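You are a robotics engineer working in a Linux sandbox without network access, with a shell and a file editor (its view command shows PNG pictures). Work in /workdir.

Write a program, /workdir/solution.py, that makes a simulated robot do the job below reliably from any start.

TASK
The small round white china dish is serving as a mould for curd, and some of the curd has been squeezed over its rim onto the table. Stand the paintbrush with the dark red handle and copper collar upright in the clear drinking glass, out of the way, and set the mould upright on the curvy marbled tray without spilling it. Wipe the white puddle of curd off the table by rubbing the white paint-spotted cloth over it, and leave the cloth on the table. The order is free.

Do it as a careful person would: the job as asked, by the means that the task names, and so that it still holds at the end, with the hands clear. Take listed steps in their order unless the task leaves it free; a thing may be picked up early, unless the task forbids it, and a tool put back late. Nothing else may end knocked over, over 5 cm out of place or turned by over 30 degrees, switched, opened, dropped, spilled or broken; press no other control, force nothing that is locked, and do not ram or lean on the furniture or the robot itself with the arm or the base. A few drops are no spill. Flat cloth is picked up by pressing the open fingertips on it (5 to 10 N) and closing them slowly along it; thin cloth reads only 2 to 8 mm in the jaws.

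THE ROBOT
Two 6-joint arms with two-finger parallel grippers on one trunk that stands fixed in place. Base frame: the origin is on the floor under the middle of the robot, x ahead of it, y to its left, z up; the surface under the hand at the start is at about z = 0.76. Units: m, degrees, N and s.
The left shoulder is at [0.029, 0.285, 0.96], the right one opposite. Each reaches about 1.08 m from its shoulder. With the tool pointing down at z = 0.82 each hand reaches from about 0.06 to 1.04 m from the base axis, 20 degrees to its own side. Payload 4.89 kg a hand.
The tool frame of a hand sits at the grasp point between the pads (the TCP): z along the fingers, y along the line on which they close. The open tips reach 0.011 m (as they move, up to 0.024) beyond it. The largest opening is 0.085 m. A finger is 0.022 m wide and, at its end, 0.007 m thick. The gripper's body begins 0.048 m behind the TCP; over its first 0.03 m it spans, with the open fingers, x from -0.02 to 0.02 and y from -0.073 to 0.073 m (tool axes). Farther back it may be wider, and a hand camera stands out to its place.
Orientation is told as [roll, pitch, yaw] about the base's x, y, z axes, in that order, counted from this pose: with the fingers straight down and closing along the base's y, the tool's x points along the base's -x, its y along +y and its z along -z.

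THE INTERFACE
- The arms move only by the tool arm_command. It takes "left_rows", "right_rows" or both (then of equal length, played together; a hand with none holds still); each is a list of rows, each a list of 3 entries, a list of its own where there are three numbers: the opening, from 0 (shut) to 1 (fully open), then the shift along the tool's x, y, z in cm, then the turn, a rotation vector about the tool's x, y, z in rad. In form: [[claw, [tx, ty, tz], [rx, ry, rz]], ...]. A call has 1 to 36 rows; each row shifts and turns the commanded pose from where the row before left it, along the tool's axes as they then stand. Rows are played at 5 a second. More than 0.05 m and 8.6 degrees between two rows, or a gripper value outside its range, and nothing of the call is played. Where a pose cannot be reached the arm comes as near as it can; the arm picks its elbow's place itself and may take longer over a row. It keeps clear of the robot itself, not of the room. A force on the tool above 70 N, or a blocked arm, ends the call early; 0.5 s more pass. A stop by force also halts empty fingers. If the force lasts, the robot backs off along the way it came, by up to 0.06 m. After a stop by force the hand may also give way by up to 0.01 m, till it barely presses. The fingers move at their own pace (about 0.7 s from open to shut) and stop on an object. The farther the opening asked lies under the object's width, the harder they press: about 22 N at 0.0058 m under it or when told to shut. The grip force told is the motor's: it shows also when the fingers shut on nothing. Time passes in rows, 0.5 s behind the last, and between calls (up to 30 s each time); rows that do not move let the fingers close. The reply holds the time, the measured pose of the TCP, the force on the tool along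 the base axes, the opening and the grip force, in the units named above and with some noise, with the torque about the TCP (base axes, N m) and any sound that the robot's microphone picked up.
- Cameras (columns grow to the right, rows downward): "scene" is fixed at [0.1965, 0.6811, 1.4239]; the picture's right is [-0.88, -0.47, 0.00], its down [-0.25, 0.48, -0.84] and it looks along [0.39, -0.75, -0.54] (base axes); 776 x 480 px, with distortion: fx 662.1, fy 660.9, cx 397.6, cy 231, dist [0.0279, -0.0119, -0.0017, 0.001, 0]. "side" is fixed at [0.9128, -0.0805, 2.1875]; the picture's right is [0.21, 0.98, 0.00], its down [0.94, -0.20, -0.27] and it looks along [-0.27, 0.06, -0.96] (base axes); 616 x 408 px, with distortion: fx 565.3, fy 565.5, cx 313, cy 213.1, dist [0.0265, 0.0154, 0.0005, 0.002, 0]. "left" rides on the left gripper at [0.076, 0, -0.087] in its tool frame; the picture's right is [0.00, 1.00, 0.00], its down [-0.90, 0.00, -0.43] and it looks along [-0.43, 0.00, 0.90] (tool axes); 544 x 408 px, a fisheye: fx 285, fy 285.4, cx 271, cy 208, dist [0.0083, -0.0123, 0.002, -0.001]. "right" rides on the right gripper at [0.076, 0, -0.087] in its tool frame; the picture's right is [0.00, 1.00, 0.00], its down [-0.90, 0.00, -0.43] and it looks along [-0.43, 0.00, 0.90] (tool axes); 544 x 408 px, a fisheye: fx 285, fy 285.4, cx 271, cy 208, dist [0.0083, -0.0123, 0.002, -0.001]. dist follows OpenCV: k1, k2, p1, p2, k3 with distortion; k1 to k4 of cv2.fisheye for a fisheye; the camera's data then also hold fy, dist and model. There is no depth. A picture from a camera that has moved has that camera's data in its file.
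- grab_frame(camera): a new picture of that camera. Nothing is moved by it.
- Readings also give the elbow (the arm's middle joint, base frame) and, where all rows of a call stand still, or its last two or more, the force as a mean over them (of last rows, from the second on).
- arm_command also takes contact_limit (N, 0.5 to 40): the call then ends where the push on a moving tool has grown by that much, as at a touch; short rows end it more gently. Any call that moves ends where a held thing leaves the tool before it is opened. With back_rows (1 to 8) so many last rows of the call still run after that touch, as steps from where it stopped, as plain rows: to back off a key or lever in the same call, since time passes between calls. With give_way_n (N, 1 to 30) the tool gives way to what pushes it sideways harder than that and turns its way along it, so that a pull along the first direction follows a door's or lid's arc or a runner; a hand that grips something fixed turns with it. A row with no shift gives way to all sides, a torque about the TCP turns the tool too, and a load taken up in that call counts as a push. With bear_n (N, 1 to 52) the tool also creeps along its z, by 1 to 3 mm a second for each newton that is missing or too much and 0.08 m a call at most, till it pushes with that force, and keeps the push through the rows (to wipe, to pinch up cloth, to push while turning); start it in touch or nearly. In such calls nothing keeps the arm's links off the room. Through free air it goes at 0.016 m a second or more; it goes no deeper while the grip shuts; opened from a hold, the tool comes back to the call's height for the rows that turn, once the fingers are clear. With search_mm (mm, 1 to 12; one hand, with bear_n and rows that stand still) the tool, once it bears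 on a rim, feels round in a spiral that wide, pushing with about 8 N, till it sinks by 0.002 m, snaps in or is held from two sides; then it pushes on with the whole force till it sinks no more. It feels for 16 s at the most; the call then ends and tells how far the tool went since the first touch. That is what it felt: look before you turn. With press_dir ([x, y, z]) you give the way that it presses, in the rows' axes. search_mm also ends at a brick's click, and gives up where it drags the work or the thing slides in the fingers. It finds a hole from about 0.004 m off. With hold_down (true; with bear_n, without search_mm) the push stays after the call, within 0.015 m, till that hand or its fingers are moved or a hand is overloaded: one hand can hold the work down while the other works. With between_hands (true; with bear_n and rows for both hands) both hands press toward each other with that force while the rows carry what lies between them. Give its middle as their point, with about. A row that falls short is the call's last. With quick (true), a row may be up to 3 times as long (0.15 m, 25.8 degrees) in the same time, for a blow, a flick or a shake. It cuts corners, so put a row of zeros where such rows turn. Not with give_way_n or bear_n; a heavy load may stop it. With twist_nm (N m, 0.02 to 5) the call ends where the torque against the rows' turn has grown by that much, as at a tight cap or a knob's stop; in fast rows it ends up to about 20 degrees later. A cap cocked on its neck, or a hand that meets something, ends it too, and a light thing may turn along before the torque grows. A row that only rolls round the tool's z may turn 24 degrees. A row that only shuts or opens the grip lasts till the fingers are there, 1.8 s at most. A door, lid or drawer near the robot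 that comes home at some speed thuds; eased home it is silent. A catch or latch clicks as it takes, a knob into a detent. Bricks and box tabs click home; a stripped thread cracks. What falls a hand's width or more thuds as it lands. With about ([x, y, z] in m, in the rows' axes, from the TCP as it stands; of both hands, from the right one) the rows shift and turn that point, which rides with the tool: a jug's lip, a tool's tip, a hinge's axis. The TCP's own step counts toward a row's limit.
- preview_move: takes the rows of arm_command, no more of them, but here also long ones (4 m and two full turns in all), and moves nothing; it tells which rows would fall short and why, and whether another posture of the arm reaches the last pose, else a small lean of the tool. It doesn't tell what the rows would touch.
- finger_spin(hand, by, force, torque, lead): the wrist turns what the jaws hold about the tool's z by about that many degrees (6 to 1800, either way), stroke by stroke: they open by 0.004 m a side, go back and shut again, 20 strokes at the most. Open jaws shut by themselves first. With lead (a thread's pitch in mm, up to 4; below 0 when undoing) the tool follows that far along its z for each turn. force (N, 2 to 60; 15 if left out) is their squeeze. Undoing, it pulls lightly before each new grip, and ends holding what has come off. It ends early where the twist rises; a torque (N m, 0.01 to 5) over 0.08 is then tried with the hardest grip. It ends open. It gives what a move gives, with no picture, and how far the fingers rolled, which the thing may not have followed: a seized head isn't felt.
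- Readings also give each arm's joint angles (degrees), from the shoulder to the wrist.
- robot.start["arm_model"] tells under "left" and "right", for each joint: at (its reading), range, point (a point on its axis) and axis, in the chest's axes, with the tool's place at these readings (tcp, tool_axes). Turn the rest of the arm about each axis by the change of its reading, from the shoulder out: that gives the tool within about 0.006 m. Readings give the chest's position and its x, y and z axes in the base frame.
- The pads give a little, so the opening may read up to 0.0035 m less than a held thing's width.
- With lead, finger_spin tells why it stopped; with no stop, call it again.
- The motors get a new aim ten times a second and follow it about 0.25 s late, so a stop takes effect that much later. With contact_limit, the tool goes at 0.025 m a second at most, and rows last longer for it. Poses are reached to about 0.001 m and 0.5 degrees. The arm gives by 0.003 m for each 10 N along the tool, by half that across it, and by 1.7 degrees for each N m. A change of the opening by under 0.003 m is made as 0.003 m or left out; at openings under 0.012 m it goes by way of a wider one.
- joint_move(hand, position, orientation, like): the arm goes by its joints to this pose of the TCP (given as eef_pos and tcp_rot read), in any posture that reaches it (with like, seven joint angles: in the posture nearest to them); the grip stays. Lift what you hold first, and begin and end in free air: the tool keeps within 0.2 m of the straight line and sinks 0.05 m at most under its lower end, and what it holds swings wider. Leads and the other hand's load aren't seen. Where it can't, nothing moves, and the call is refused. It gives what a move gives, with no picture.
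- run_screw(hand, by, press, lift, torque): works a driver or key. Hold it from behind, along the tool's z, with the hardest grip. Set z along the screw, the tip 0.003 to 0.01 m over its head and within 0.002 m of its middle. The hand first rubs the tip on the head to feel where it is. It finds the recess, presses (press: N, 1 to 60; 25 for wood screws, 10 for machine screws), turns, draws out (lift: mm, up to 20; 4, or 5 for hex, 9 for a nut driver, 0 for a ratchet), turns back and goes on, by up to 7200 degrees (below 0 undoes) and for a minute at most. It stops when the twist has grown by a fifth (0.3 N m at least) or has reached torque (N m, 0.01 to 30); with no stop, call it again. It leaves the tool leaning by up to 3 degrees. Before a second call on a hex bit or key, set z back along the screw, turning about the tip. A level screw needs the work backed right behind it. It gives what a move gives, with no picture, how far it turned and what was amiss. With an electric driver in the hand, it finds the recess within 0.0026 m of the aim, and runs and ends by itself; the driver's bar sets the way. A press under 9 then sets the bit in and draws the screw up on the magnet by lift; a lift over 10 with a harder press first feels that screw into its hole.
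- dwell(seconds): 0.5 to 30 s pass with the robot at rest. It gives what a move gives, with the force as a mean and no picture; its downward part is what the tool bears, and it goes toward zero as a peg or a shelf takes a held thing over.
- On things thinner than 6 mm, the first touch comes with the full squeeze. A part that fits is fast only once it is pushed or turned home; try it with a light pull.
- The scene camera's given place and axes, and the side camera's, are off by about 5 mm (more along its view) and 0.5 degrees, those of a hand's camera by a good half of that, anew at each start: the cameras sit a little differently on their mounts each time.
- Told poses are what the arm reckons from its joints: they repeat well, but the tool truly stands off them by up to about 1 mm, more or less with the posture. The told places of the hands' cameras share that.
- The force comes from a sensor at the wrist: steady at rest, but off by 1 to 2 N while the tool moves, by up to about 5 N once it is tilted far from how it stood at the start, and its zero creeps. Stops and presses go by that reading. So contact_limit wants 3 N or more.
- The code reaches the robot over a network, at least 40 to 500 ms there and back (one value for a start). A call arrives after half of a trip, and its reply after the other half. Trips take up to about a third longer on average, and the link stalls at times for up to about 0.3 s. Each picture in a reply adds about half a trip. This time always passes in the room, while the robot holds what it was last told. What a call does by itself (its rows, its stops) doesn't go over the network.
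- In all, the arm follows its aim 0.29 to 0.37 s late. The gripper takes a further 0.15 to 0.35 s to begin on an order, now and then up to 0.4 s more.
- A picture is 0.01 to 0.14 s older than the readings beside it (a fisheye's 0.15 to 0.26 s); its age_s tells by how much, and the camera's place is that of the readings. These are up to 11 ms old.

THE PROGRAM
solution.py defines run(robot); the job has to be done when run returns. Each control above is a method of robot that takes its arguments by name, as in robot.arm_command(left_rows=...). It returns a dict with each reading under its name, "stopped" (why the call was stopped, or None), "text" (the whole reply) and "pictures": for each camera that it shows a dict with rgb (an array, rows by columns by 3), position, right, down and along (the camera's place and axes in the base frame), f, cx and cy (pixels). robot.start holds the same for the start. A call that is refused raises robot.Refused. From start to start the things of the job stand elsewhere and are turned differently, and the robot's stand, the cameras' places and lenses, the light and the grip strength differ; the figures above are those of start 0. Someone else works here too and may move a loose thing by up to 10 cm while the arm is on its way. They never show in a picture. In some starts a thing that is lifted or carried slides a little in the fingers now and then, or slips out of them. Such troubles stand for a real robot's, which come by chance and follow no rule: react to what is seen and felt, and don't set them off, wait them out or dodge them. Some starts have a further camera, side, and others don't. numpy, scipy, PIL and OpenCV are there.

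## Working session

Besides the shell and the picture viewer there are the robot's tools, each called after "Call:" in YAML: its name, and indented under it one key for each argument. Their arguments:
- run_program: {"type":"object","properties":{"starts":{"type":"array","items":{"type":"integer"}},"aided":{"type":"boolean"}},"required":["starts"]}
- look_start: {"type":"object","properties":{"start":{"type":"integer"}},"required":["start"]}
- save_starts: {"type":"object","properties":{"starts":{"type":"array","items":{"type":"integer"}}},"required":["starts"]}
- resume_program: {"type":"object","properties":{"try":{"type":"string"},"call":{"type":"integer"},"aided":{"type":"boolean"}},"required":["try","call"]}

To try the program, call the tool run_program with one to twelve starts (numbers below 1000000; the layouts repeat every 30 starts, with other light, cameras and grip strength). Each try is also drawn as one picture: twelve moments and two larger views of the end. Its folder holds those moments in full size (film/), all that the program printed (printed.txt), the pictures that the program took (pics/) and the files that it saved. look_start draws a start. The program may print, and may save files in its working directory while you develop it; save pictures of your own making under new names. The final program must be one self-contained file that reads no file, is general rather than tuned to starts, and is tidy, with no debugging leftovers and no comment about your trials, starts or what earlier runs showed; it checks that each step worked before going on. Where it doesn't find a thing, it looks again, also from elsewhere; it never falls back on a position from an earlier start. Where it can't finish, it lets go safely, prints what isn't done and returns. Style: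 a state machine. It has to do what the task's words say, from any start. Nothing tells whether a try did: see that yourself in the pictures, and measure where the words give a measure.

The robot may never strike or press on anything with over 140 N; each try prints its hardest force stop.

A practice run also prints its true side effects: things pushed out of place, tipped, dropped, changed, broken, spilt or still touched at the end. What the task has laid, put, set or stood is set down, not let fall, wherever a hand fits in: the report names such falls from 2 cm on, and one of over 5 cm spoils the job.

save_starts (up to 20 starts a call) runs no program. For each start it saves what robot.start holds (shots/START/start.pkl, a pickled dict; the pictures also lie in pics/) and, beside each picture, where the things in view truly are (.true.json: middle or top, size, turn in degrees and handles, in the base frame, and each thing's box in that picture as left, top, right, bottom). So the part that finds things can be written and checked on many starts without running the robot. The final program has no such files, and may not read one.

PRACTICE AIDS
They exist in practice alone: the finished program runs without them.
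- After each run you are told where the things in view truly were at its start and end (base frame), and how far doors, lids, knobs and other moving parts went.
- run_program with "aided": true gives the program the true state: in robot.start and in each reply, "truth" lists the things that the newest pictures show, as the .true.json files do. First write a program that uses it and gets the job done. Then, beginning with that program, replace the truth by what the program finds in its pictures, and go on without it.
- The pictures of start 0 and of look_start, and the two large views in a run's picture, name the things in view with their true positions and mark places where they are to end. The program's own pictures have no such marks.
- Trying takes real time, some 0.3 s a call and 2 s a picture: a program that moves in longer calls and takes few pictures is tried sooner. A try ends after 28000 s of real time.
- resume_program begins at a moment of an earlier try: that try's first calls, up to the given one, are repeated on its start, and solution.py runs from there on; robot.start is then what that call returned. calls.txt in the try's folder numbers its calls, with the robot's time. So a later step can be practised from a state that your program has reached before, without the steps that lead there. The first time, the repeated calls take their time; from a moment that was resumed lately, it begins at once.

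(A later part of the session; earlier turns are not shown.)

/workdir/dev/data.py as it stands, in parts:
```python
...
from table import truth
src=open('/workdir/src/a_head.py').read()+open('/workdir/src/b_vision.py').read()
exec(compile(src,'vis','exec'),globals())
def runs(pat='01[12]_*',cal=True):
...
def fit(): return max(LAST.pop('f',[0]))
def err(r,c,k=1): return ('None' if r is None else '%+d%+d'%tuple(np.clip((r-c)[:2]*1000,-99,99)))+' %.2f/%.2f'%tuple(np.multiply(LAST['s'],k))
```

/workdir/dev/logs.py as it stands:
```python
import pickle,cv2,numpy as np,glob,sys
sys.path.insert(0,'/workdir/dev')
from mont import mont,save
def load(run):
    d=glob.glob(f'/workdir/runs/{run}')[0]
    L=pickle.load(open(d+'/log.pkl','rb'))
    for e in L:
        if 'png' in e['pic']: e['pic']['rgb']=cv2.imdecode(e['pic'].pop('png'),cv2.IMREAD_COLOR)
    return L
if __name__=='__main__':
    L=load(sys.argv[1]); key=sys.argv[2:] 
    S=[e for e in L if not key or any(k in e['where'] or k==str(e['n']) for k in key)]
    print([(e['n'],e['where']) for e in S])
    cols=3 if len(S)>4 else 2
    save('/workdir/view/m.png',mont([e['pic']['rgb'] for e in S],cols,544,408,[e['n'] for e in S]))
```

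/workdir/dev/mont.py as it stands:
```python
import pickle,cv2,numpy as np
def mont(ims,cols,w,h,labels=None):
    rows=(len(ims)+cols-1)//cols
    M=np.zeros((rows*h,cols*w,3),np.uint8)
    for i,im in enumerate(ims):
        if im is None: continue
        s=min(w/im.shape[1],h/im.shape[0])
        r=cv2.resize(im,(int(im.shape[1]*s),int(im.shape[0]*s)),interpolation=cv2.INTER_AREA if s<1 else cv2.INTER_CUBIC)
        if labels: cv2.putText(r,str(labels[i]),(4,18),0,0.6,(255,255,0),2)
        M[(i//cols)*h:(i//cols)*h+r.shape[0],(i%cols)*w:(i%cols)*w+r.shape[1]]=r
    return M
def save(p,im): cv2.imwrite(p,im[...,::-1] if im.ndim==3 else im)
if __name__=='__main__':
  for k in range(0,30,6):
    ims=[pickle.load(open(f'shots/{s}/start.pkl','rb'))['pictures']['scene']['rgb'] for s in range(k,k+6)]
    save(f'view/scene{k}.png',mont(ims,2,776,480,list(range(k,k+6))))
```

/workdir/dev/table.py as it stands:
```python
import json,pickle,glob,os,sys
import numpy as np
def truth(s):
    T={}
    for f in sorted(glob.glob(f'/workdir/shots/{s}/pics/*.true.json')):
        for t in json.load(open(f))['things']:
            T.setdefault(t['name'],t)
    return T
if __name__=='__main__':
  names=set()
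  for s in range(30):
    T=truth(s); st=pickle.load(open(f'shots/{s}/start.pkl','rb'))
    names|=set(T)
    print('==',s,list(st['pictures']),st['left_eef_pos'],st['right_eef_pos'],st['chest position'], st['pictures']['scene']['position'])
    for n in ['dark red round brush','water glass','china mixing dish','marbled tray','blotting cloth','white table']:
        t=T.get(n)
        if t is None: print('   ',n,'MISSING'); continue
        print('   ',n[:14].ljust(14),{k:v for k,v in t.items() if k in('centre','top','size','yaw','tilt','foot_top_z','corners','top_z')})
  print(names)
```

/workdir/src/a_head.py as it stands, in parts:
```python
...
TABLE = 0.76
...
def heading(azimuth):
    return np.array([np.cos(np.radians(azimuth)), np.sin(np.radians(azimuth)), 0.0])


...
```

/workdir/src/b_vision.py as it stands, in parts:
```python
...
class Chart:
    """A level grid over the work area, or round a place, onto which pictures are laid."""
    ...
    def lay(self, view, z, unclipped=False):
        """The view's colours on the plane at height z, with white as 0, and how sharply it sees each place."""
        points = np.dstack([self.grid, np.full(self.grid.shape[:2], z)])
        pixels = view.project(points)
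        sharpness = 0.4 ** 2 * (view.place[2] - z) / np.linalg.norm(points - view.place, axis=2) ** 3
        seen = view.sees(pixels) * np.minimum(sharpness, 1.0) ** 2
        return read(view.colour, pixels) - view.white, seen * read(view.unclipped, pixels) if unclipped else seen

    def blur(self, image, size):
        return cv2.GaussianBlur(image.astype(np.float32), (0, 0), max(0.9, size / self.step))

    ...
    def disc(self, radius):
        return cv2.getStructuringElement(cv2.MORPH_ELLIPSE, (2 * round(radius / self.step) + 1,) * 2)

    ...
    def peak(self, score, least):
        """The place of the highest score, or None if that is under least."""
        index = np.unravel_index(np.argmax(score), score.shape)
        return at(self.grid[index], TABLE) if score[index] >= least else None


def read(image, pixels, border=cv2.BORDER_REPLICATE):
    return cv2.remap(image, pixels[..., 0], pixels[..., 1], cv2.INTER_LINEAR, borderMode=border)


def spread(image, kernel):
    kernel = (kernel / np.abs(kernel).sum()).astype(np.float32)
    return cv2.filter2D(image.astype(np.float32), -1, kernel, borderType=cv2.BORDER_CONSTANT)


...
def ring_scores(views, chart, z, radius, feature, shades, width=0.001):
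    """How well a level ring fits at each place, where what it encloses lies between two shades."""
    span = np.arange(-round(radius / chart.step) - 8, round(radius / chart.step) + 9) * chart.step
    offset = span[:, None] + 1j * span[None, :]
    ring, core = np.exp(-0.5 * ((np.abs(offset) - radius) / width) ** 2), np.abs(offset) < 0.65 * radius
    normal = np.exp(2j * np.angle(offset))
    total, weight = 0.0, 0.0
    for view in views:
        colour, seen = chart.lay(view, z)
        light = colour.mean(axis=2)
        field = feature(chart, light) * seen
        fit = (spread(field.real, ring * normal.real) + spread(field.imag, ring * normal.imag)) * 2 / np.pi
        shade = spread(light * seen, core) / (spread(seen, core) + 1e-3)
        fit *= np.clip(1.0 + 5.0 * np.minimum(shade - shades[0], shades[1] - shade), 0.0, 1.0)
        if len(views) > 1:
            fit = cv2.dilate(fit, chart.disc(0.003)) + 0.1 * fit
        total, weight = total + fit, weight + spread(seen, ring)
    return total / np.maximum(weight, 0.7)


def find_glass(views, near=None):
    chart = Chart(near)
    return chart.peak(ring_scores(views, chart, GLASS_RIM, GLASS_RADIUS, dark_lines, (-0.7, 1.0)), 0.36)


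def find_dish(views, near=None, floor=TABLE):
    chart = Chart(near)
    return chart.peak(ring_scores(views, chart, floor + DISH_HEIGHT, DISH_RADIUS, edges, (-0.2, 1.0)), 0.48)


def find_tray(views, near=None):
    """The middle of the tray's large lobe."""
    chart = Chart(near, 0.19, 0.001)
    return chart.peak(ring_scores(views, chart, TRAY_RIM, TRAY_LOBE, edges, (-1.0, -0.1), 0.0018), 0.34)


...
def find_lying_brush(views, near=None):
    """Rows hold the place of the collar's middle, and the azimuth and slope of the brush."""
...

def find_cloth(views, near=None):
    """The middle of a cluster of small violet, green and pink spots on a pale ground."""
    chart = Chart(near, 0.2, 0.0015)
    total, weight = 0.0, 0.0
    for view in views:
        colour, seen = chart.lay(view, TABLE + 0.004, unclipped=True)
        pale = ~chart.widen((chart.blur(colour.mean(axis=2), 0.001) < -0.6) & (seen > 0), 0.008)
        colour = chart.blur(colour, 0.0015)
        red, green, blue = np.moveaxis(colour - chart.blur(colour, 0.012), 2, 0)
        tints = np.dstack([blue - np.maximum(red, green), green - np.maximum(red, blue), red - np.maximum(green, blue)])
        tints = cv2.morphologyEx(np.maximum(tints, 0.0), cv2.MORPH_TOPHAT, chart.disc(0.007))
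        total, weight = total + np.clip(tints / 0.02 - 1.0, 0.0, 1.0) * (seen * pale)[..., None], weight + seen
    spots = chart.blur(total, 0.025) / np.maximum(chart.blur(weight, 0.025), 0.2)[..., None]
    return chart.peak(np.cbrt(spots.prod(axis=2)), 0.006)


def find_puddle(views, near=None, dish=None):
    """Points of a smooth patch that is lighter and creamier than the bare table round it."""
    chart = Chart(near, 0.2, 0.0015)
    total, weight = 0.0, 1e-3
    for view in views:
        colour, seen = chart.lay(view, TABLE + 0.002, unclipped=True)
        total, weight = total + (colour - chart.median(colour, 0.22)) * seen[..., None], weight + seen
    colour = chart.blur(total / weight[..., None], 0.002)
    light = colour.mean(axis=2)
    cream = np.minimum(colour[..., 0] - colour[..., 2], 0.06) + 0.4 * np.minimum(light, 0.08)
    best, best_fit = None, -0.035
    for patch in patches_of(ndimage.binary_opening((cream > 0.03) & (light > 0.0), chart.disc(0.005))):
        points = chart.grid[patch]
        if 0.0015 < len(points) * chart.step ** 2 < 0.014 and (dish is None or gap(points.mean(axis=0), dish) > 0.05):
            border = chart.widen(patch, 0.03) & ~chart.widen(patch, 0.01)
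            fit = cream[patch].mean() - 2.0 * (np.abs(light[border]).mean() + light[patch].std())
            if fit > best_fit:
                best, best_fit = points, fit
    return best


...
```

View /workdir/view/m.png

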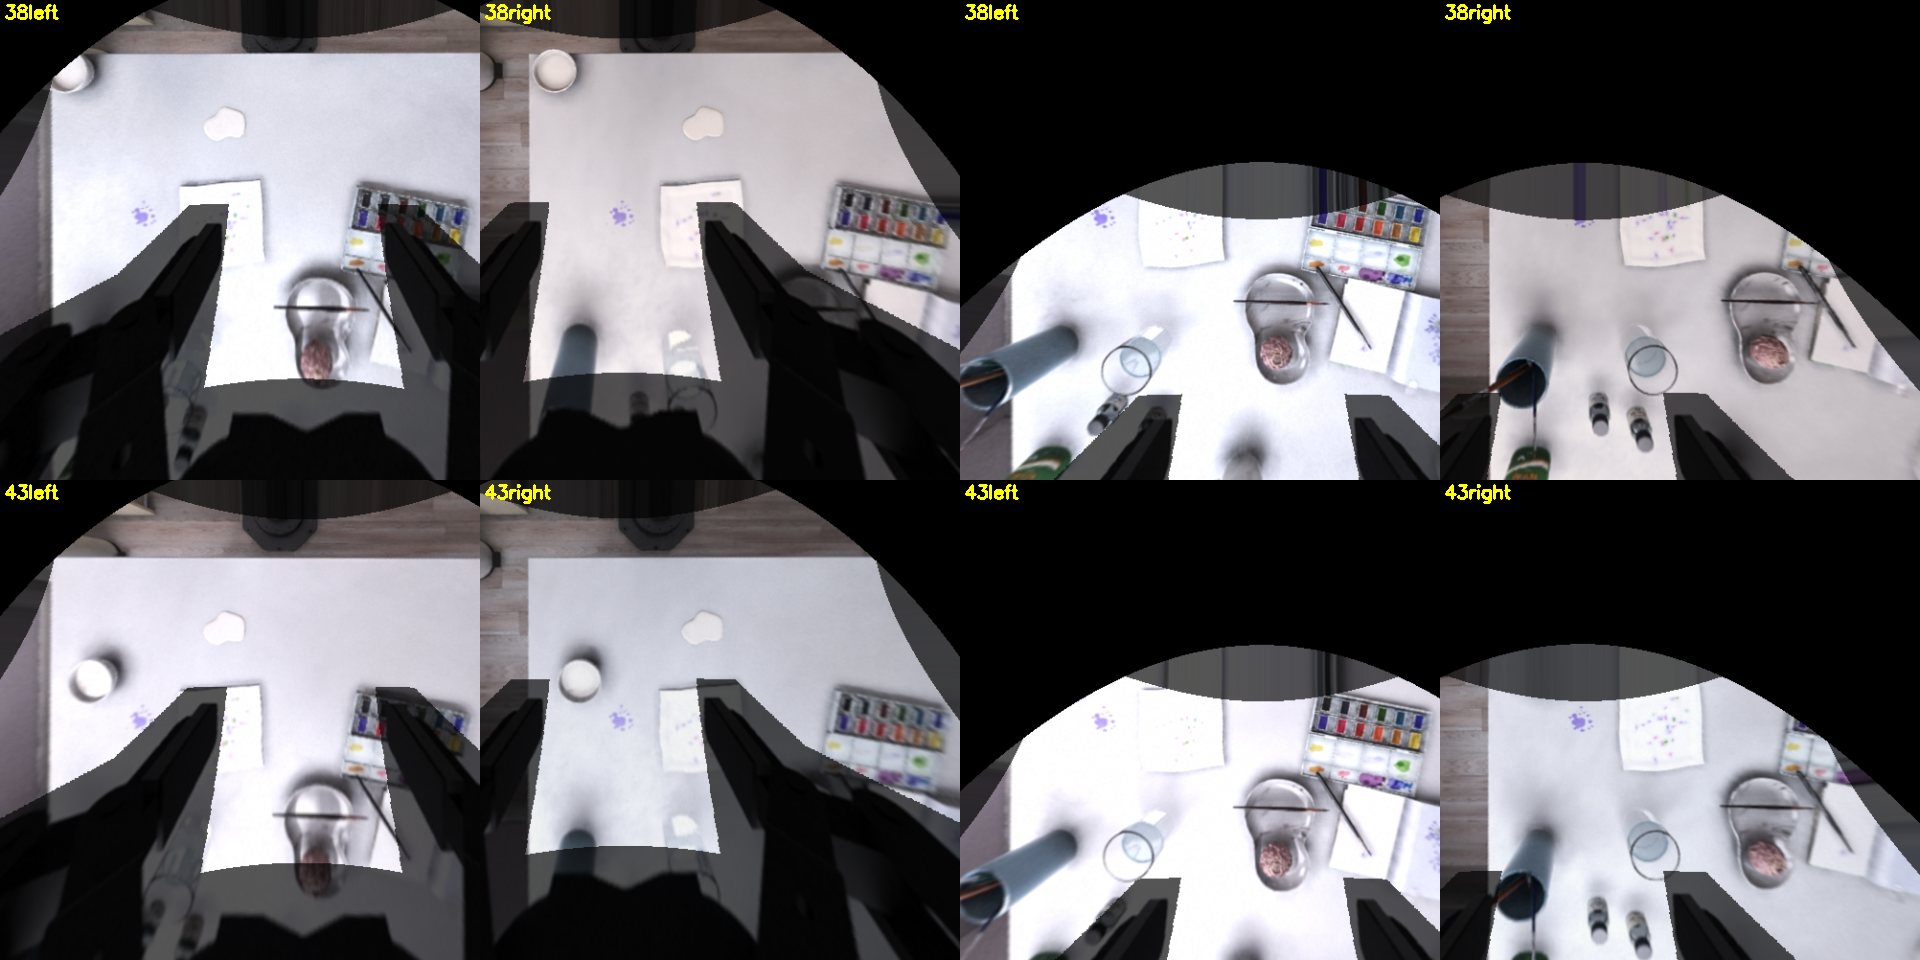

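View /workdir/view/m2.png

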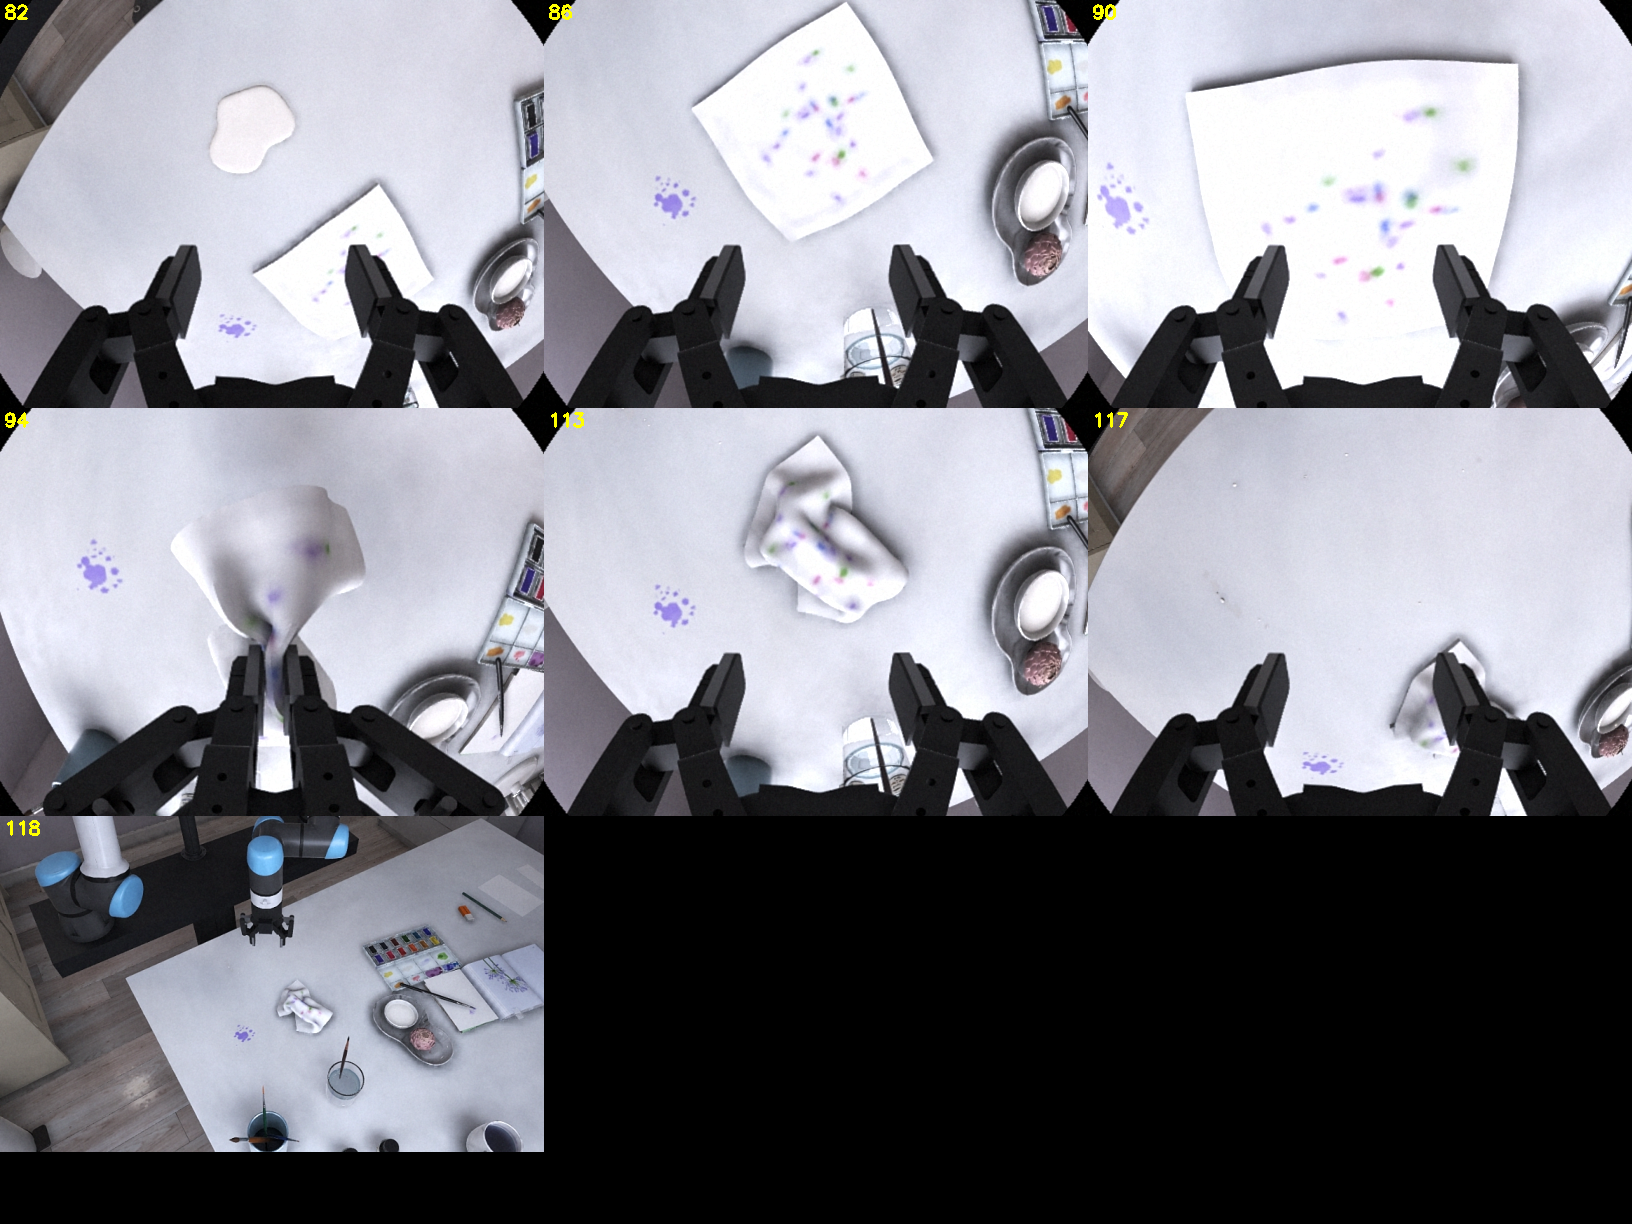

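```bash
cd /workdir && python3 - <<'E'
import re
s=open('src/b_vision.py').read()
a=s.index('def find_cloth'); b=s.index('def find_puddle')
s=s[:a]+'''def find_cloth(views, near=None):
    """The middle of a cluster of small, faint violet, green and pink spots, with nothing dark or gaudy among them."""
    chart = Chart(near, 0.2, 0.0015)
    total, weight = 0.0, 0.0
    for view in views:
        colour, seen = chart.lay(view, TABLE + 0.004)
        colour = chart.blur(colour, 0.0015)
        gaudy = (colour.mean(axis=2) < -0.8) | (np.ptp(colour, axis=2) > 0.55)
        red, green, blue = np.moveaxis(colour - chart.blur(colour, 0.012), 2, 0)
        tints = np.dstack([blue - np.maximum(red, green), green - np.maximum(red, blue), red - np.maximum(green, blue)])
        tints = cv2.morphologyEx(np.maximum(tints, 0.0), cv2.MORPH_TOPHAT, chart.disc(0.007))
        total = total + np.dstack([np.clip(tints / 0.02 - 1.0, 0.0, 1.0), gaudy]) * seen[..., None]
        weight = weight + seen
    shares = chart.blur(total, 0.025) / np.maximum(chart.blur(weight, 0.025), 0.2)[..., None]
    plain = 1.0 - cv2.dilate(shares[..., 3], chart.disc(0.02)) / 0.07
    return chart.peak(np.cbrt(shares[..., :3].prod(axis=2)) * plain, 0.008)


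'''+s[b:]
open('src/b_vision.py','w').write(s)
E
cat > dev/t_cloth.py <<'E'
import sys,time; sys.path.insert(0,'dev')
from data import *
for name,L in runs():
    V=[e['view'] for e in L[:4]]; c=L[3]['c']; p=np.array(L[0]['T']['white table']['top'])+[-0.343,-0.382,0]
    o=name[-2:]+' C '+err(find_cloth(V),c('cloth'),10)
    E=[e for e in L if e['state']=='pinch_cloth']; W=[e for e in L if e['state']=='wipe']
    o+=' | '+' '.join(err(find_cloth([e['view']],e['c']('cloth')),e['c']('cloth'),10) for e in E[1:3]+W[:1])
    print(o)
E
python3 dev/t_cloth.py
```

```text
31 C +14+7 0.40/0.13 | +11+10 0.46/0.14 +13+16 0.51/0.16
34 C +12+9 0.35/0.09 | +11+10 0.44/0.12 +13+14 0.51/0.16 +8+0 0.47/0.14
30 C +8+10 0.43/0.13 | -3+13 0.47/0.18 +2+17 0.50/0.18 +28+7 0.23/0.06
32 C -9+15 0.46/0.20 | +10+11 0.50/0.16 +10+14 0.56/0.17 -3+0 0.43/0.14
33 C +9+9 0.43/0.14 | +11+10 0.48/0.15 +10+14 0.53/0.16 +23+7 0.43/0.14
35 C +13+7 0.41/0.24 | +10+10 0.47/0.15 +11+16 0.53/0.16 +17+2 0.46/0.17
36 C +0+12 0.47/0.13 | +8+10 0.50/0.15 +11+16 0.58/0.17 +7+2 0.50/0.13
37 C +12+11 0.28/0.11 | +10+11 0.41/0.12 +10+16 0.48/0.14 +10-4 0.30/0.08
38 C +12+7 0.22/0.17 | +16+10 0.27/0.08 +10+16 0.21/0.06 -6-7 0.32/0.15
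39 C +1+14 0.25/0.18 | +11+10 0.45/0.14 +10+16 0.50/0.14 +2+10 0.44/0.08
40 C +15+6 0.40/0.14 | +10+11 0.39/0.09 +11+16 0.50/0.14 -6+7 0.41/0.10
41 C +15+4 0.42/0.14 | +10+8 0.47/0.15 +13+16 0.52/0.16 -3+4 0.51/0.14
42 C +5+12 0.19/0.08 | 
43 C +84+99 0.12/0.12 | +17+10 0.10/0.02 +11+16 0.51/0.14 +16-4 0.30/0.12
```

```bash
cd /workdir && cat > dev/t_cl3.py <<'E'
import sys,time; sys.path.insert(0,'dev')
from data import *
import data
ims=[];lab=[]
pk=Chart.peak
def peak(self,score,least):
    ims.append(np.uint8(np.clip(np.dstack([score]*3)/0.03,0,1)*255)); return pk(self,score,least)
Chart.peak=peak
for name,L in runs('012_start[34][8923]'):
    if name[-2:] not in ('38','43','39','42'): continue
    V=[e['view'] for e in L[:4]]; print(find_cloth(V),L[3]['c']('cloth')); lab.append(name[-2:])
save('view/m.png',mont(ims,4,350,340,lab))
E
python3 dev/t_cl3.py
```

```text
[ 0.6505 -0.029   0.76  ] [ 0.638 -0.037  0.763]
[ 0.589  -0.0725  0.76  ] [ 0.588 -0.087  0.763]
[ 0.643  -0.0245  0.76  ] [ 0.638 -0.037  0.763]
[0.772  0.3265 0.76  ] [ 0.688 -0.037  0.763]
```

View /workdir/view/m.png

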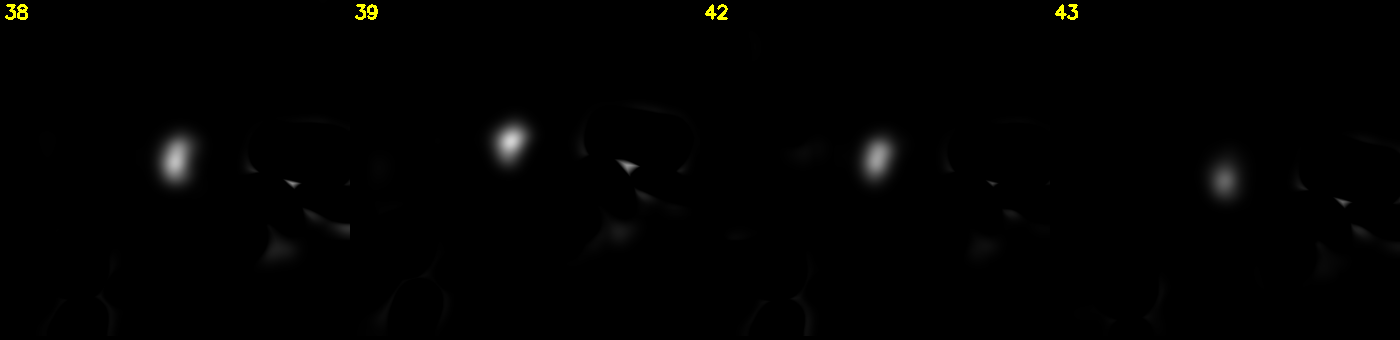

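```bash
cd /workdir && python3 - <<'E'
s=open('src/b_vision.py').read()
s=s.replace('''    plain = 1.0 - cv2.dilate(shares[..., 3], chart.disc(0.02)) / 0.07
    return chart.peak(np.cbrt(shares[..., :3].prod(axis=2)) * plain, 0.008)
''','''    plain = np.maximum(1.0 - cv2.dilate(shares[..., 3], chart.disc(0.025)) / 0.06, 0.0)
    return chart.peak(chart.blur(np.cbrt(shares[..., :3].prod(axis=2)) * plain, 0.018), 0.005)
''')
open('src/b_vision.py','w').write(s)
E
sed -i "s/,10)/,100)/g" dev/t_cloth.py; python3 dev/t_cloth.py
cat > dev/t_pud.py <<'E'
import sys,time; sys.path.insert(0,'dev')
from data import *
for name,L in runs():
    V=[e['view'] for e in L[:4]]; c=L[3]['c']; p=np.array(L[0]['T']['white table']['top'])+[-0.343,-0.382,0]
    E=[e for e in L if e['state']=='pinch_cloth']; W=[e for e in L if e['state']=='wipe']
    g=lambda P:'None' if P is None else '%d(%+d%+d)'%(len(P)*0.0225,*((P.mean(0)-p[:2])*1000))
    o=name[-2:]+' P '+g(find_puddle(V,None,c('dish')))+' l '+g(find_puddle(V[::2],None,c('dish')))+' r '+g(find_puddle(V[1::2],None,c('dish')))
    if E: o+=' close '+g(find_puddle([E[0]['view']],p,c('dish')))
    if W: o+=' wiped '+g(find_puddle([W[1]['view']],p))
    print(o)
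E
python3 dev/t_pud.py
```

```text
31 C +11+7 3.11/1.05 | +7+10 3.67/1.19 +10+14 4.24/1.38
34 C +9+10 2.73/0.79 | +8+11 3.56/1.09 +11+13 4.24/1.44 +5+0 3.79/1.23
30 C +3+10 3.51/1.14 | -6+10 3.80/1.52 +2+11 3.85/1.36 +35+5 1.19/0.32
32 C -3+13 3.77/1.43 | +7+11 4.09/1.36 +7+14 4.74/1.50 +0+0 3.28/1.12
33 C +3+10 3.50/1.10 | +8+10 3.89/1.30 +8+14 4.48/1.46 +19+7 3.30/1.07
35 C +9+9 3.32/1.73 | +7+10 3.79/1.27 +10+14 4.42/1.45 +11+4 3.57/1.22
36 C -2+13 3.92/1.41 | +5+10 4.06/1.34 +10+14 4.83/1.56 +4+1 4.04/1.42
37 C +6+12 2.21/0.80 | +7+11 3.30/1.09 +7+16 4.02/1.23 +7-7 1.97/0.68
38 C +8+7 1.77/0.70 | +13+10 2.06/0.68 +7+16 1.71/0.55 -6-9 2.30/1.15
39 C +1+12 1.88/0.51 | +7+11 3.58/1.14 +7+16 4.10/1.24 +2+8 3.44/0.86
40 C +10+7 3.19/1.17 | +7+13 3.03/0.79 +8+14 4.16/1.25 -4+5 3.20/0.92
41 C +12+6 3.37/1.22 | +7+8 3.83/1.28 +10+16 4.32/1.37 +0+4 3.96/1.20
42 C +0+13 1.47/0.47 | 
43 C +19+4 0.89/0.25 | +23+11 0.76/0.19 +10+14 4.22/1.34 +5-3 2.38/0.77
31 P 42(-1+0) l 42(-2-1) r 42(+0+0) close 42(-1+0)
34 P 40(+0+0) l 40(+0+0) r 41(+0+0) close 42(+0+0) wiped None
30 P 42(+0+0) l 42(+0+0) r 43(+0+0) close 41(+0+0) wiped None
32 P 44(+0+0) l 42(+0+2) r 43(-1+0) close 42(+0+0) wiped None
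33 P 42(+0+0) l 31(-3-2) r 43(-1+0) close 42(+0+0) wiped None
35 P 42(+1-1) l 41(+2+0) r 42(+0-1) close 42(+0+0) wiped None
36 P 42(+0+0) l 41(-1+1) r 42(+0+0) close 42(+0+0) wiped 16(+120-134)
37 P 42(+0+1) l 43(-1+0) r 40(+0+2) close None wiped 20(+113-134)
38 P 42(+0+0) l 19(-13-2) r 42(-1+0) close 39(-3+2) wiped None
39 P 40(+0+0) l 39(+0+1) r 40(+0+0) close 42(+0+0) wiped 23(+112-146)
40 P 42(+0-1) l 21(-11-8) r 42(+0-2) close 37(-3+3) wiped None
41 P 41(+0-2) l 40(+2-2) r 41(+0-2) close 41(+0-1) wiped None
42 P 40(+0+0) l 41(+0+0) r None
43 P 42(+0-1) l None r 42(+0-1) close None wiped None
```

```bash
cd /workdir && cat > dev/t_last.py <<'E'
import sys,time; sys.path.insert(0,'dev')
from data import *
for name,L in runs():
    o=name[-2:]
    P=[e for e in L if e['state']=='pick_brush']
    for e in P[1:3]:
        c=e['c']('brush'); u=heading(e['T']['dark red round brush']['yaw']+90); fit()
        b=find_lying_brush([e['view']],c)
        o+=' B '+('None' if b is None else '%+d%+d%+d'%tuple((b.foot+b.axis*0.116-(c+u*0.0275))*1000))+' %.2f'%fit()
    for e in [e for e in L if e['state']=='carry_dish'][2:4]:
        t=e['c']('tray')-heading(e['T']['marbled tray']['yaw']+90)*0.046
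        o+=' T '+err(find_tray([e['view']],t),t)
    for e in [e for e in L if e['state']=='pick_dish'][1:3]:
        o+=' D '+err(find_dish([e['view']],e['c']('dish')),e['c']('dish'))
    e=[e for e in L if e['state']=='pick_dish'][:1]
    if e: fit(); find_lying_brush([e[0]['view']],e[0]['c']('tray')); o+=' neg %.2f'%fit()
    print(o)
E
python3 dev/t_last.py; for s in 33 38 41; do grep -h "shut\|pinch_cloth.*bear\|wipe.*bear" runs/012_start$s/trace.txt | cut -d'|' -f1 | awk '{print $2, $(NF-9), $(NF-8)}' | uniq | head -9 | tr '\n' ';'; echo; done; grep -h "pinch_cloth\|wipe" runs/012_start38/trace.txt | cut -d'|' -f1 | sed 's/q\[.*\]//' | cut -c1-170 | sed -n '10,34p'
```

```text
31 B +0-1+0 0.83 B +0-1+6 0.84 T -1-1 0.34/0.27 T +2+1 0.54/0.19 D -1+1 0.77/0.26 D -1+1 0.69/0.25 neg 0.49
34 B +1-1+0 0.81 B +0+0+3 0.81 T None 0.22/0.20 T +1+0 0.59/0.22 D -1+0 0.74/0.26 D +0+0 0.64/0.25 neg 0.49
30 B +0-1+0 0.84 B +0-1+4 0.83 T None 0.22/0.18 T -39-33 0.35/0.28 D -2-1 0.76/0.21 D +1+0 0.74/0.26 neg 0.48
32 B +0+0-1 0.82 B +0-1+7 0.83 T None 0.34/0.24 T +3+0 0.57/0.17 D +0+2 0.78/0.25 D +0+1 0.75/0.23 neg 0.49
33 B +0+0+1 0.84 B +0+0+0 0.82 T +3+0 0.36/0.18 T +3+1 0.58/0.19 D +0+1 0.75/0.25 D +0+1 0.74/0.23 neg 0.48
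35 B +0+0+0 0.82 B +0+0+2 0.80 T -3+1 0.41/0.22 T +2+1 0.52/0.18 D +0+1 0.76/0.30 D -2+3 0.70/0.34 neg 0.50
36 B +0-1+0 0.84 B +0+0+1 0.83 T +0-2 0.34/0.24 T +2+0 0.53/0.18 D -1+2 0.83/0.41 D +0+0 0.74/0.25 neg 0.51
37 B +0+0+0 0.79 B +0-1+5 0.82 T +0+1 0.51/0.30 T +1+2 0.53/0.18 D -1+2 0.75/0.22 D -1+2 0.65/0.24 neg 0.47
38 B +0-1+1 0.84 B +0-1+0 0.83 T None 0.26/0.17 T +2+2 0.51/0.18 D +0+2 0.77/0.46 D +0+0 0.78/0.19 neg 0.49
39 B +0-1+0 0.79 B +0-1+1 0.79 T +0+0 0.45/0.25 T +3+2 0.58/0.19 D -1+2 0.74/0.44 D +0+1 0.71/0.19 neg 0.49
40 B +0-1+0 0.81 B +0+0+3 0.82 T None 0.26/0.25 T +2+1 0.61/0.18 D +0+1 0.81/0.49 D -1+4 0.78/0.31 neg 0.49
41 B +1-1+1 0.85 B +0-1+2 0.84 T -3+0 0.42/0.22 T +2+0 0.55/0.18 D +2-3 0.75/0.32 D +0-1 0.71/0.24 neg 0.49
42 B +0-2+0 0.79 B +0-1+2 0.80 D -1+1 0.74/0.18 D -1+1 0.69/0.27 neg 0.45
43 B +0+0+0 0.81 B +0-1+1 0.82 T +0-1 0.35/0.30 T +1+1 0.52/0.19 D -1+1 0.77/0.31 D -4+3 0.70/0.18 neg 0.49
pick_brush/shut -0.1] w0.0079;pick_brush/shut -0.2] w0.0079;pick_dish/shut -0.6] w0.0043;pick_dish/shut -0.3] w0.0043;pinch_cloth 7.3] w0.0067;wipe 6.7] w0.0067;wipe 7.1] w0.0067;wipe 7.4] w0.0067;wipe 7.9] w0.0067;
pick_brush/shut 0.4] w0.0080;pick_brush/shut 0.5] w0.0080;pick_dish/shut 0.1] w0.0053;pick_dish/shut -0.1] w0.0053;pinch_cloth 7.6] w0.0083;wipe 8.0] w0.0077;wipe 8.0] w0.0080;wipe 7.3] w0.0077;wipe 6.4] w0.0077;
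pick_brush/shut -0.5] w0.0080;pick_brush/shut -0.9] w0.0080;pick_dish/shut 0.0] w0.0053;pick_dish/shut 0.2] w0.0053;pinch_cloth 7.6] w0.0080;wipe 7.5] w0.0080;wipe 7.2] w0.0080;wipe 7.7] w0.0080;wipe 6.8] w0.0080;
88 pinch_cloth/travel/move l n7  t153 [0.6386, -0.0369, 1.0298] [-0.2, 0.2, 0.3] F[-0.3, -0.5, -0.9] w0.0683 g0   
89 pinch_cloth/travel/move l n9  t156 [0.6382, -0.0362, 0.8107] [0.4, 0.2, -0.3] F[0.1, -0.8, -0.6] w0.0683 g0   
90 pinch_cloth/look LOOK left 
91 pinch_cloth/feel l n11 {'contact_limit': 5.0} t159 [0.638, -0.0374, 0.7805] [-0.3, 0.0, 0.2] F[-0.6, -0.6, 1.9] w0.0683 g1  stopped in row 10 (left hand): the force on
92 pinch_cloth l n24 {'bear_n': 7.0} t176 [0.6385, -0.0376, 0.7875] [-0.3, -0.3, 0.3] F[0.0, -0.8, 7.6] w0.0083 g21   
93 pinch_cloth/move l n9  t179 [0.6376, -0.037, 0.9065] [0.1, 0.1, -0.2] F[0.1, 0.0, -1.0] w0.0080 g20   
94 pinch_cloth/look LOOK left 
95 wipe/move l n10  t182 [0.4449, -0.0161, 0.91] [0.1, 0.1, -0.2] F[-0.1, -0.1, -0.7] w0.0080 g20   
96 wipe/move l n11  t185 [0.445, -0.0163, 0.8103] [0.0, 0.1, -0.2] F[-0.7, -0.9, -0.3] w0.0080 g19   
97 wipe/feel l n8 {'contact_limit': 5.0} t187 [0.4449, -0.0167, 0.7965] [0.0, 0.1, -0.2] F[-0.5, -0.5, 2.1] w0.0077 g19  stopped in row 6 (left hand): the force on the to
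98 wipe l n15 {'bear_n': 8.0} t191 [0.4449, -0.017, 0.7948] [0.0, 0.1, -0.2] F[-1.7, 1.0, 8.0] w0.0077 g20   
99 wipe l n36 {'bear_n': 8.0} t199 [0.4294, -0.0185, 0.7943] [-0.4, -0.1, -0.3] F[0.1, -3.8, 8.0] w0.0080 g20   
100 wipe l n36 {'bear_n': 8.0} t207 [0.4764, -0.0158, 0.7945] [0.2, 0.0, -0.2] F[-0.2, 2.6, 7.3] w0.0077 g19   
101 wipe l n36 {'bear_n': 8.0} t215 [0.4815, 0.0218, 0.7948] [0.0, -0.2, -0.2] F[2.4, 0.0, 6.4] w0.0077 g19   
102 wipe l n36 {'bear_n': 8.0} t223 [0.4791, -0.0259, 0.7945] [-0.1, 0.2, -0.3] F[-3.5, -0.5, 7.6] w0.0077 g19   
103 wipe l n31 {'bear_n': 8.0} t230 [0.4004, -0.0729, 0.7943] [-0.1, -0.3, -0.2] F[3.3, -0.1, 8.6] w0.0077 g19   
104 wipe/move l n10  t233 [0.3984, -0.0726, 0.9069] [0.3, 0.5, -0.2] F[-0.2, -0.1, -0.9] w0.0077 g19   
105 wipe/move l n12  t237 [0.6377, -0.0367, 0.9089] [0.1, 0.3, -0.2] F[-0.6, -0.1, -1.2] w0.0077 g19   
106 wipe/move l n9  t239 [0.6382, -0.0371, 0.8107] [-0.1, 0.0, -0.2] F[0.5, -0.5, -0.4] w0.0077 g19   
107 wipe/feel l n6 {'contact_limit': 4.0} t241 [0.6386, -0.0377, 0.7995] [-0.1, 0.0, -0.2] F[0.4, -0.3, 0.9] w0.0077 g19  stopped in row 6 (left hand): the force on the t
108 wipe/release/set_opening l n4  t244 [0.6385, -0.0375, 0.7989] [0.1, 0.2, -0.2] F[0.2, 0.2, -0.9] w0.0683 g0   
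109 wipe/move l n8  t246 [0.6379, -0.0377, 0.9192] [0.1, 0.2, -0.2] F[0.2, -0.1, -0.8] w0.0683 g0   
110 wipe/view_from_above/travel/rise/move l n6  t248 [0.6376, -0.0384, 1.03] [0.1, 0.2, -0.2] F[0.1, -0.6, -1.2] w0.0683 g0   
111 wipe/view_from_above/travel/move l n7  t251 [0.6649, -0.0515, 1.0297] [0.0, -0.1, -28.4] F[-0.4, 0.1, -0.9] w0.0683 g0   
112 wipe/view_from_above/travel/move l n5  t252 [0.6637, -0.0509, 0.9301] [0.1, 0.0, -28.4] F[0.2, -0.2, -0.9] w0.0683 g0   
```

```bash
cd /workdir && cat > dev/t_tray.py <<'E'
import sys,time; sys.path.insert(0,'dev')
from data import *
for name,L in runs():
    o=name[-2:]; e=L[3]; t=e['c']('tray')-heading(e['T']['marbled tray']['yaw']+90)*0.046
    o+=' S '+err(find_tray([e['view'] for e in L[:4]]),t)+' |'
    for e in [e for e in L if e['state']=='pick_dish'][:1]+[e for e in L if e['state']=='carry_dish'][3:5]+[e for e in L if e['state']=='pinch_cloth'][1:2]:
        t=e['c']('tray')-heading(e['T']['marbled tray']['yaw']+90)*0.046
        o+=' T '+err(find_tray([e['view']],t),t)
    print(o)
E
python3 dev/t_tray.py | head -6
python3 - <<'E'
s=open('/workdir/src/b_vision.py').read()
s=s.replace('''"""How well a level ring fits at each place, where what it encloses lies between two shades."""''','''"""How well a level ring fits at each place, where the band inside it lies between two shades."""''')
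s=s.replace('''    ring, core = np.exp(-0.5 * ((np.abs(offset) - radius) / width) ** 2), np.abs(offset) < 0.65 * radius
''','''    ring, band = np.exp(-0.5 * ((np.abs(offset) - radius) / width) ** 2), np.abs(np.abs(offset) - radius + 0.018) < 0.005
''')
s=s.replace("shade = spread(light * seen, core) / (spread(seen, core) + 1e-3)","shade = spread(light * seen, band) / (spread(seen, band) + 1e-3)")
open('/workdir/src/b_vision.py','w').write(s)
E
echo; python3 dev/t_tray.py
cat > dev/t_ring.py <<'E'
import sys,time; sys.path.insert(0,'dev')
from data import *
for name,L in runs():
    o=name[-2:]; c=L[3]['c']; V=[e['view'] for e in L[:4]]
    o+=' G '+err(find_glass(V),c('glass'))+' D '+err(find_dish(V),c('dish'))+' |'
    for e in [e for e in L if e['state']=='carry_brush'][1:3]: o+=' G '+err(find_glass([e['view']],e['c']('glass')),e['c']('glass'))
    for e in [e for e in L if e['state']=='pick_dish'][2:3]: o+=' D '+err(find_dish([e['view']],e['c']('dish')),e['c']('dish'))
    print(o)
E
python3 dev/t_ring.py
```

```text
31 S +0-2 0.43/0.23 | T +1+0 0.48/0.24 T +2+1 0.54/0.19 T +2+1 0.62/0.18 T -2-2 0.52/0.20
34 S +1-1 0.44/0.25 | T +2+0 0.48/0.23 T +1+0 0.59/0.22 T +2+0 0.59/0.29 T +0-2 0.49/0.17
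30 S +3-3 0.45/0.22 | T +1+0 0.49/0.24 T -39-33 0.35/0.28 T +1-2 0.42/0.28 T None 0.15/0.06
32 S +1+0 0.42/0.24 | T +3+1 0.47/0.23 T +3+0 0.57/0.17 T +3+2 0.61/0.20 T -1+0 0.50/0.17
33 S +3+0 0.42/0.24 | T +3+1 0.49/0.25 T +3+1 0.58/0.19 T +4+1 0.62/0.19 T +0+0 0.51/0.18
35 S +4+0 0.46/0.24 | T +2+0 0.48/0.24 T +2+1 0.52/0.18 T +3+1 0.63/0.20 T -1-1 0.50/0.17

31 S +0-2 0.43/0.23 | T +1+0 0.48/0.24 T +2+1 0.54/0.20 T +2+1 0.62/0.19 T -2-2 0.52/0.20
34 S +1-1 0.44/0.25 | T +2+0 0.48/0.23 T +1+0 0.59/0.23 T +2+0 0.59/0.29 T +0-2 0.49/0.19
30 S +3-3 0.45/0.22 | T +1+0 0.49/0.24 T -39-34 0.35/0.28 T +1-2 0.42/0.28 T None 0.15/0.06
32 S +1+0 0.42/0.24 | T +3+1 0.47/0.23 T +3+0 0.57/0.26 T +3+2 0.61/0.23 T -1+0 0.50/0.18
33 S +3+0 0.42/0.24 | T +3+1 0.49/0.25 T +3+1 0.58/0.19 T +4+1 0.62/0.19 T +0+0 0.51/0.19
35 S +4+0 0.46/0.24 | T +2+0 0.48/0.24 T +2+1 0.52/0.22 T +3+1 0.63/0.23 T -1-1 0.50/0.18
36 S +1-1 0.43/0.26 | T +2+0 0.47/0.23 T +2+0 0.53/0.20 T +3+0 0.64/0.20 T +0-2 0.53/0.19
37 S +0+0 0.42/0.24 | T +0+1 0.47/0.24 T +1+2 0.53/0.20 T +2+2 0.62/0.20 T +0-1 0.53/0.19
38 S -1-1 0.42/0.25 | T +2+0 0.49/0.23 T +2+2 0.51/0.24 T +2+2 0.60/0.22 T -2-1 0.53/0.17
39 S +0-1 0.39/0.25 | T +1+1 0.47/0.25 T +3+2 0.58/0.22 T +3+2 0.59/0.19 T +0-1 0.53/0.22
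40 S +2-1 0.46/0.24 | T +1+0 0.48/0.24 T +2+1 0.61/0.20 T +2+1 0.63/0.20 T +0-3 0.53/0.17
41 S +4-3 0.45/0.26 | T +4+0 0.48/0.25 T +2+0 0.55/0.23 T +4+0 0.63/0.23 T +0-3 0.53/0.18
42 S +0+0 0.41/0.22 | T +1+0 0.47/0.23
43 S +2-1 0.44/0.23 | T +2+0 0.48/0.24 T +1+1 0.52/0.21 T +3+0 0.62/0.18 T -1-4 0.54/0.17
31 G -2+0 0.85/0.36 D +0+0 0.72/0.44 | G -2+1 0.73/0.21 G -3+1 0.58/0.18 D -1+1 0.69/0.25
34 G None 0.30/0.25 D -3+0 0.66/0.29 | G -1+1 0.66/0.21 G -2+1 0.60/0.16 D +0+0 0.64/0.25
30 G -1+0 0.64/0.38 D +0-1 0.68/0.21 | G -1+0 0.70/0.23 G -1+0 0.60/0.16 D +1+0 0.74/0.26
32 G -3+0 0.67/0.30 D -2+0 0.77/0.32 | G -2+0 0.67/0.22 G -3+0 0.59/0.17 D +0+1 0.75/0.23
33 G -2+0 0.77/0.31 D -2+0 0.77/0.40 | G +0+0 0.66/0.20 G +0+0 0.45/0.14 D +0+1 0.74/0.23
35 G -1+0 0.82/0.28 D +0-1 0.77/0.31 | G +0+0 0.71/0.18 G +0+0 0.60/0.12 D -2+3 0.70/0.34
36 G -2+0 0.81/0.30 D -3+0 0.61/0.48 | G +0+1 0.69/0.21 G -1+0 0.49/0.15 D +0+0 0.74/0.25
37 G -2+0 0.70/0.27 D -1+1 0.68/0.39 | G -1+2 0.68/0.19 G -2+2 0.52/0.18 D -1+2 0.65/0.24
38 G -1+0 0.82/0.31 D +0+0 0.76/0.35 | G -1+0 0.68/0.18 G -2+0 0.50/0.16 D +0+0 0.78/0.19
39 G -1+0 0.73/0.27 D -3+2 0.63/0.38 | G -1+1 0.59/0.15 G -1+1 0.37/0.14 D +0+1 0.71/0.19
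40 G -1-2 0.85/0.34 D -2-1 0.83/0.36 | G -1+1 0.71/0.19 G -2+1 0.60/0.17 D -1+4 0.78/0.20
41 G -1-3 0.68/0.29 D -2-4 0.75/0.27 | G +0-1 0.66/0.20 G +0+0 0.44/0.13 D +0-1 0.71/0.24
42 G +0-1 0.67/0.32 D -2+0 0.60/0.35 | G -2+1 0.70/0.17 G -2+1 0.53/0.18 D -1+1 0.69/0.16
43 G +0-1 0.80/0.32 D -2-1 0.58/0.29 | G +0+0 0.68/0.17 G +0+0 0.56/0.15 D -4+3 0.70/0.18
```

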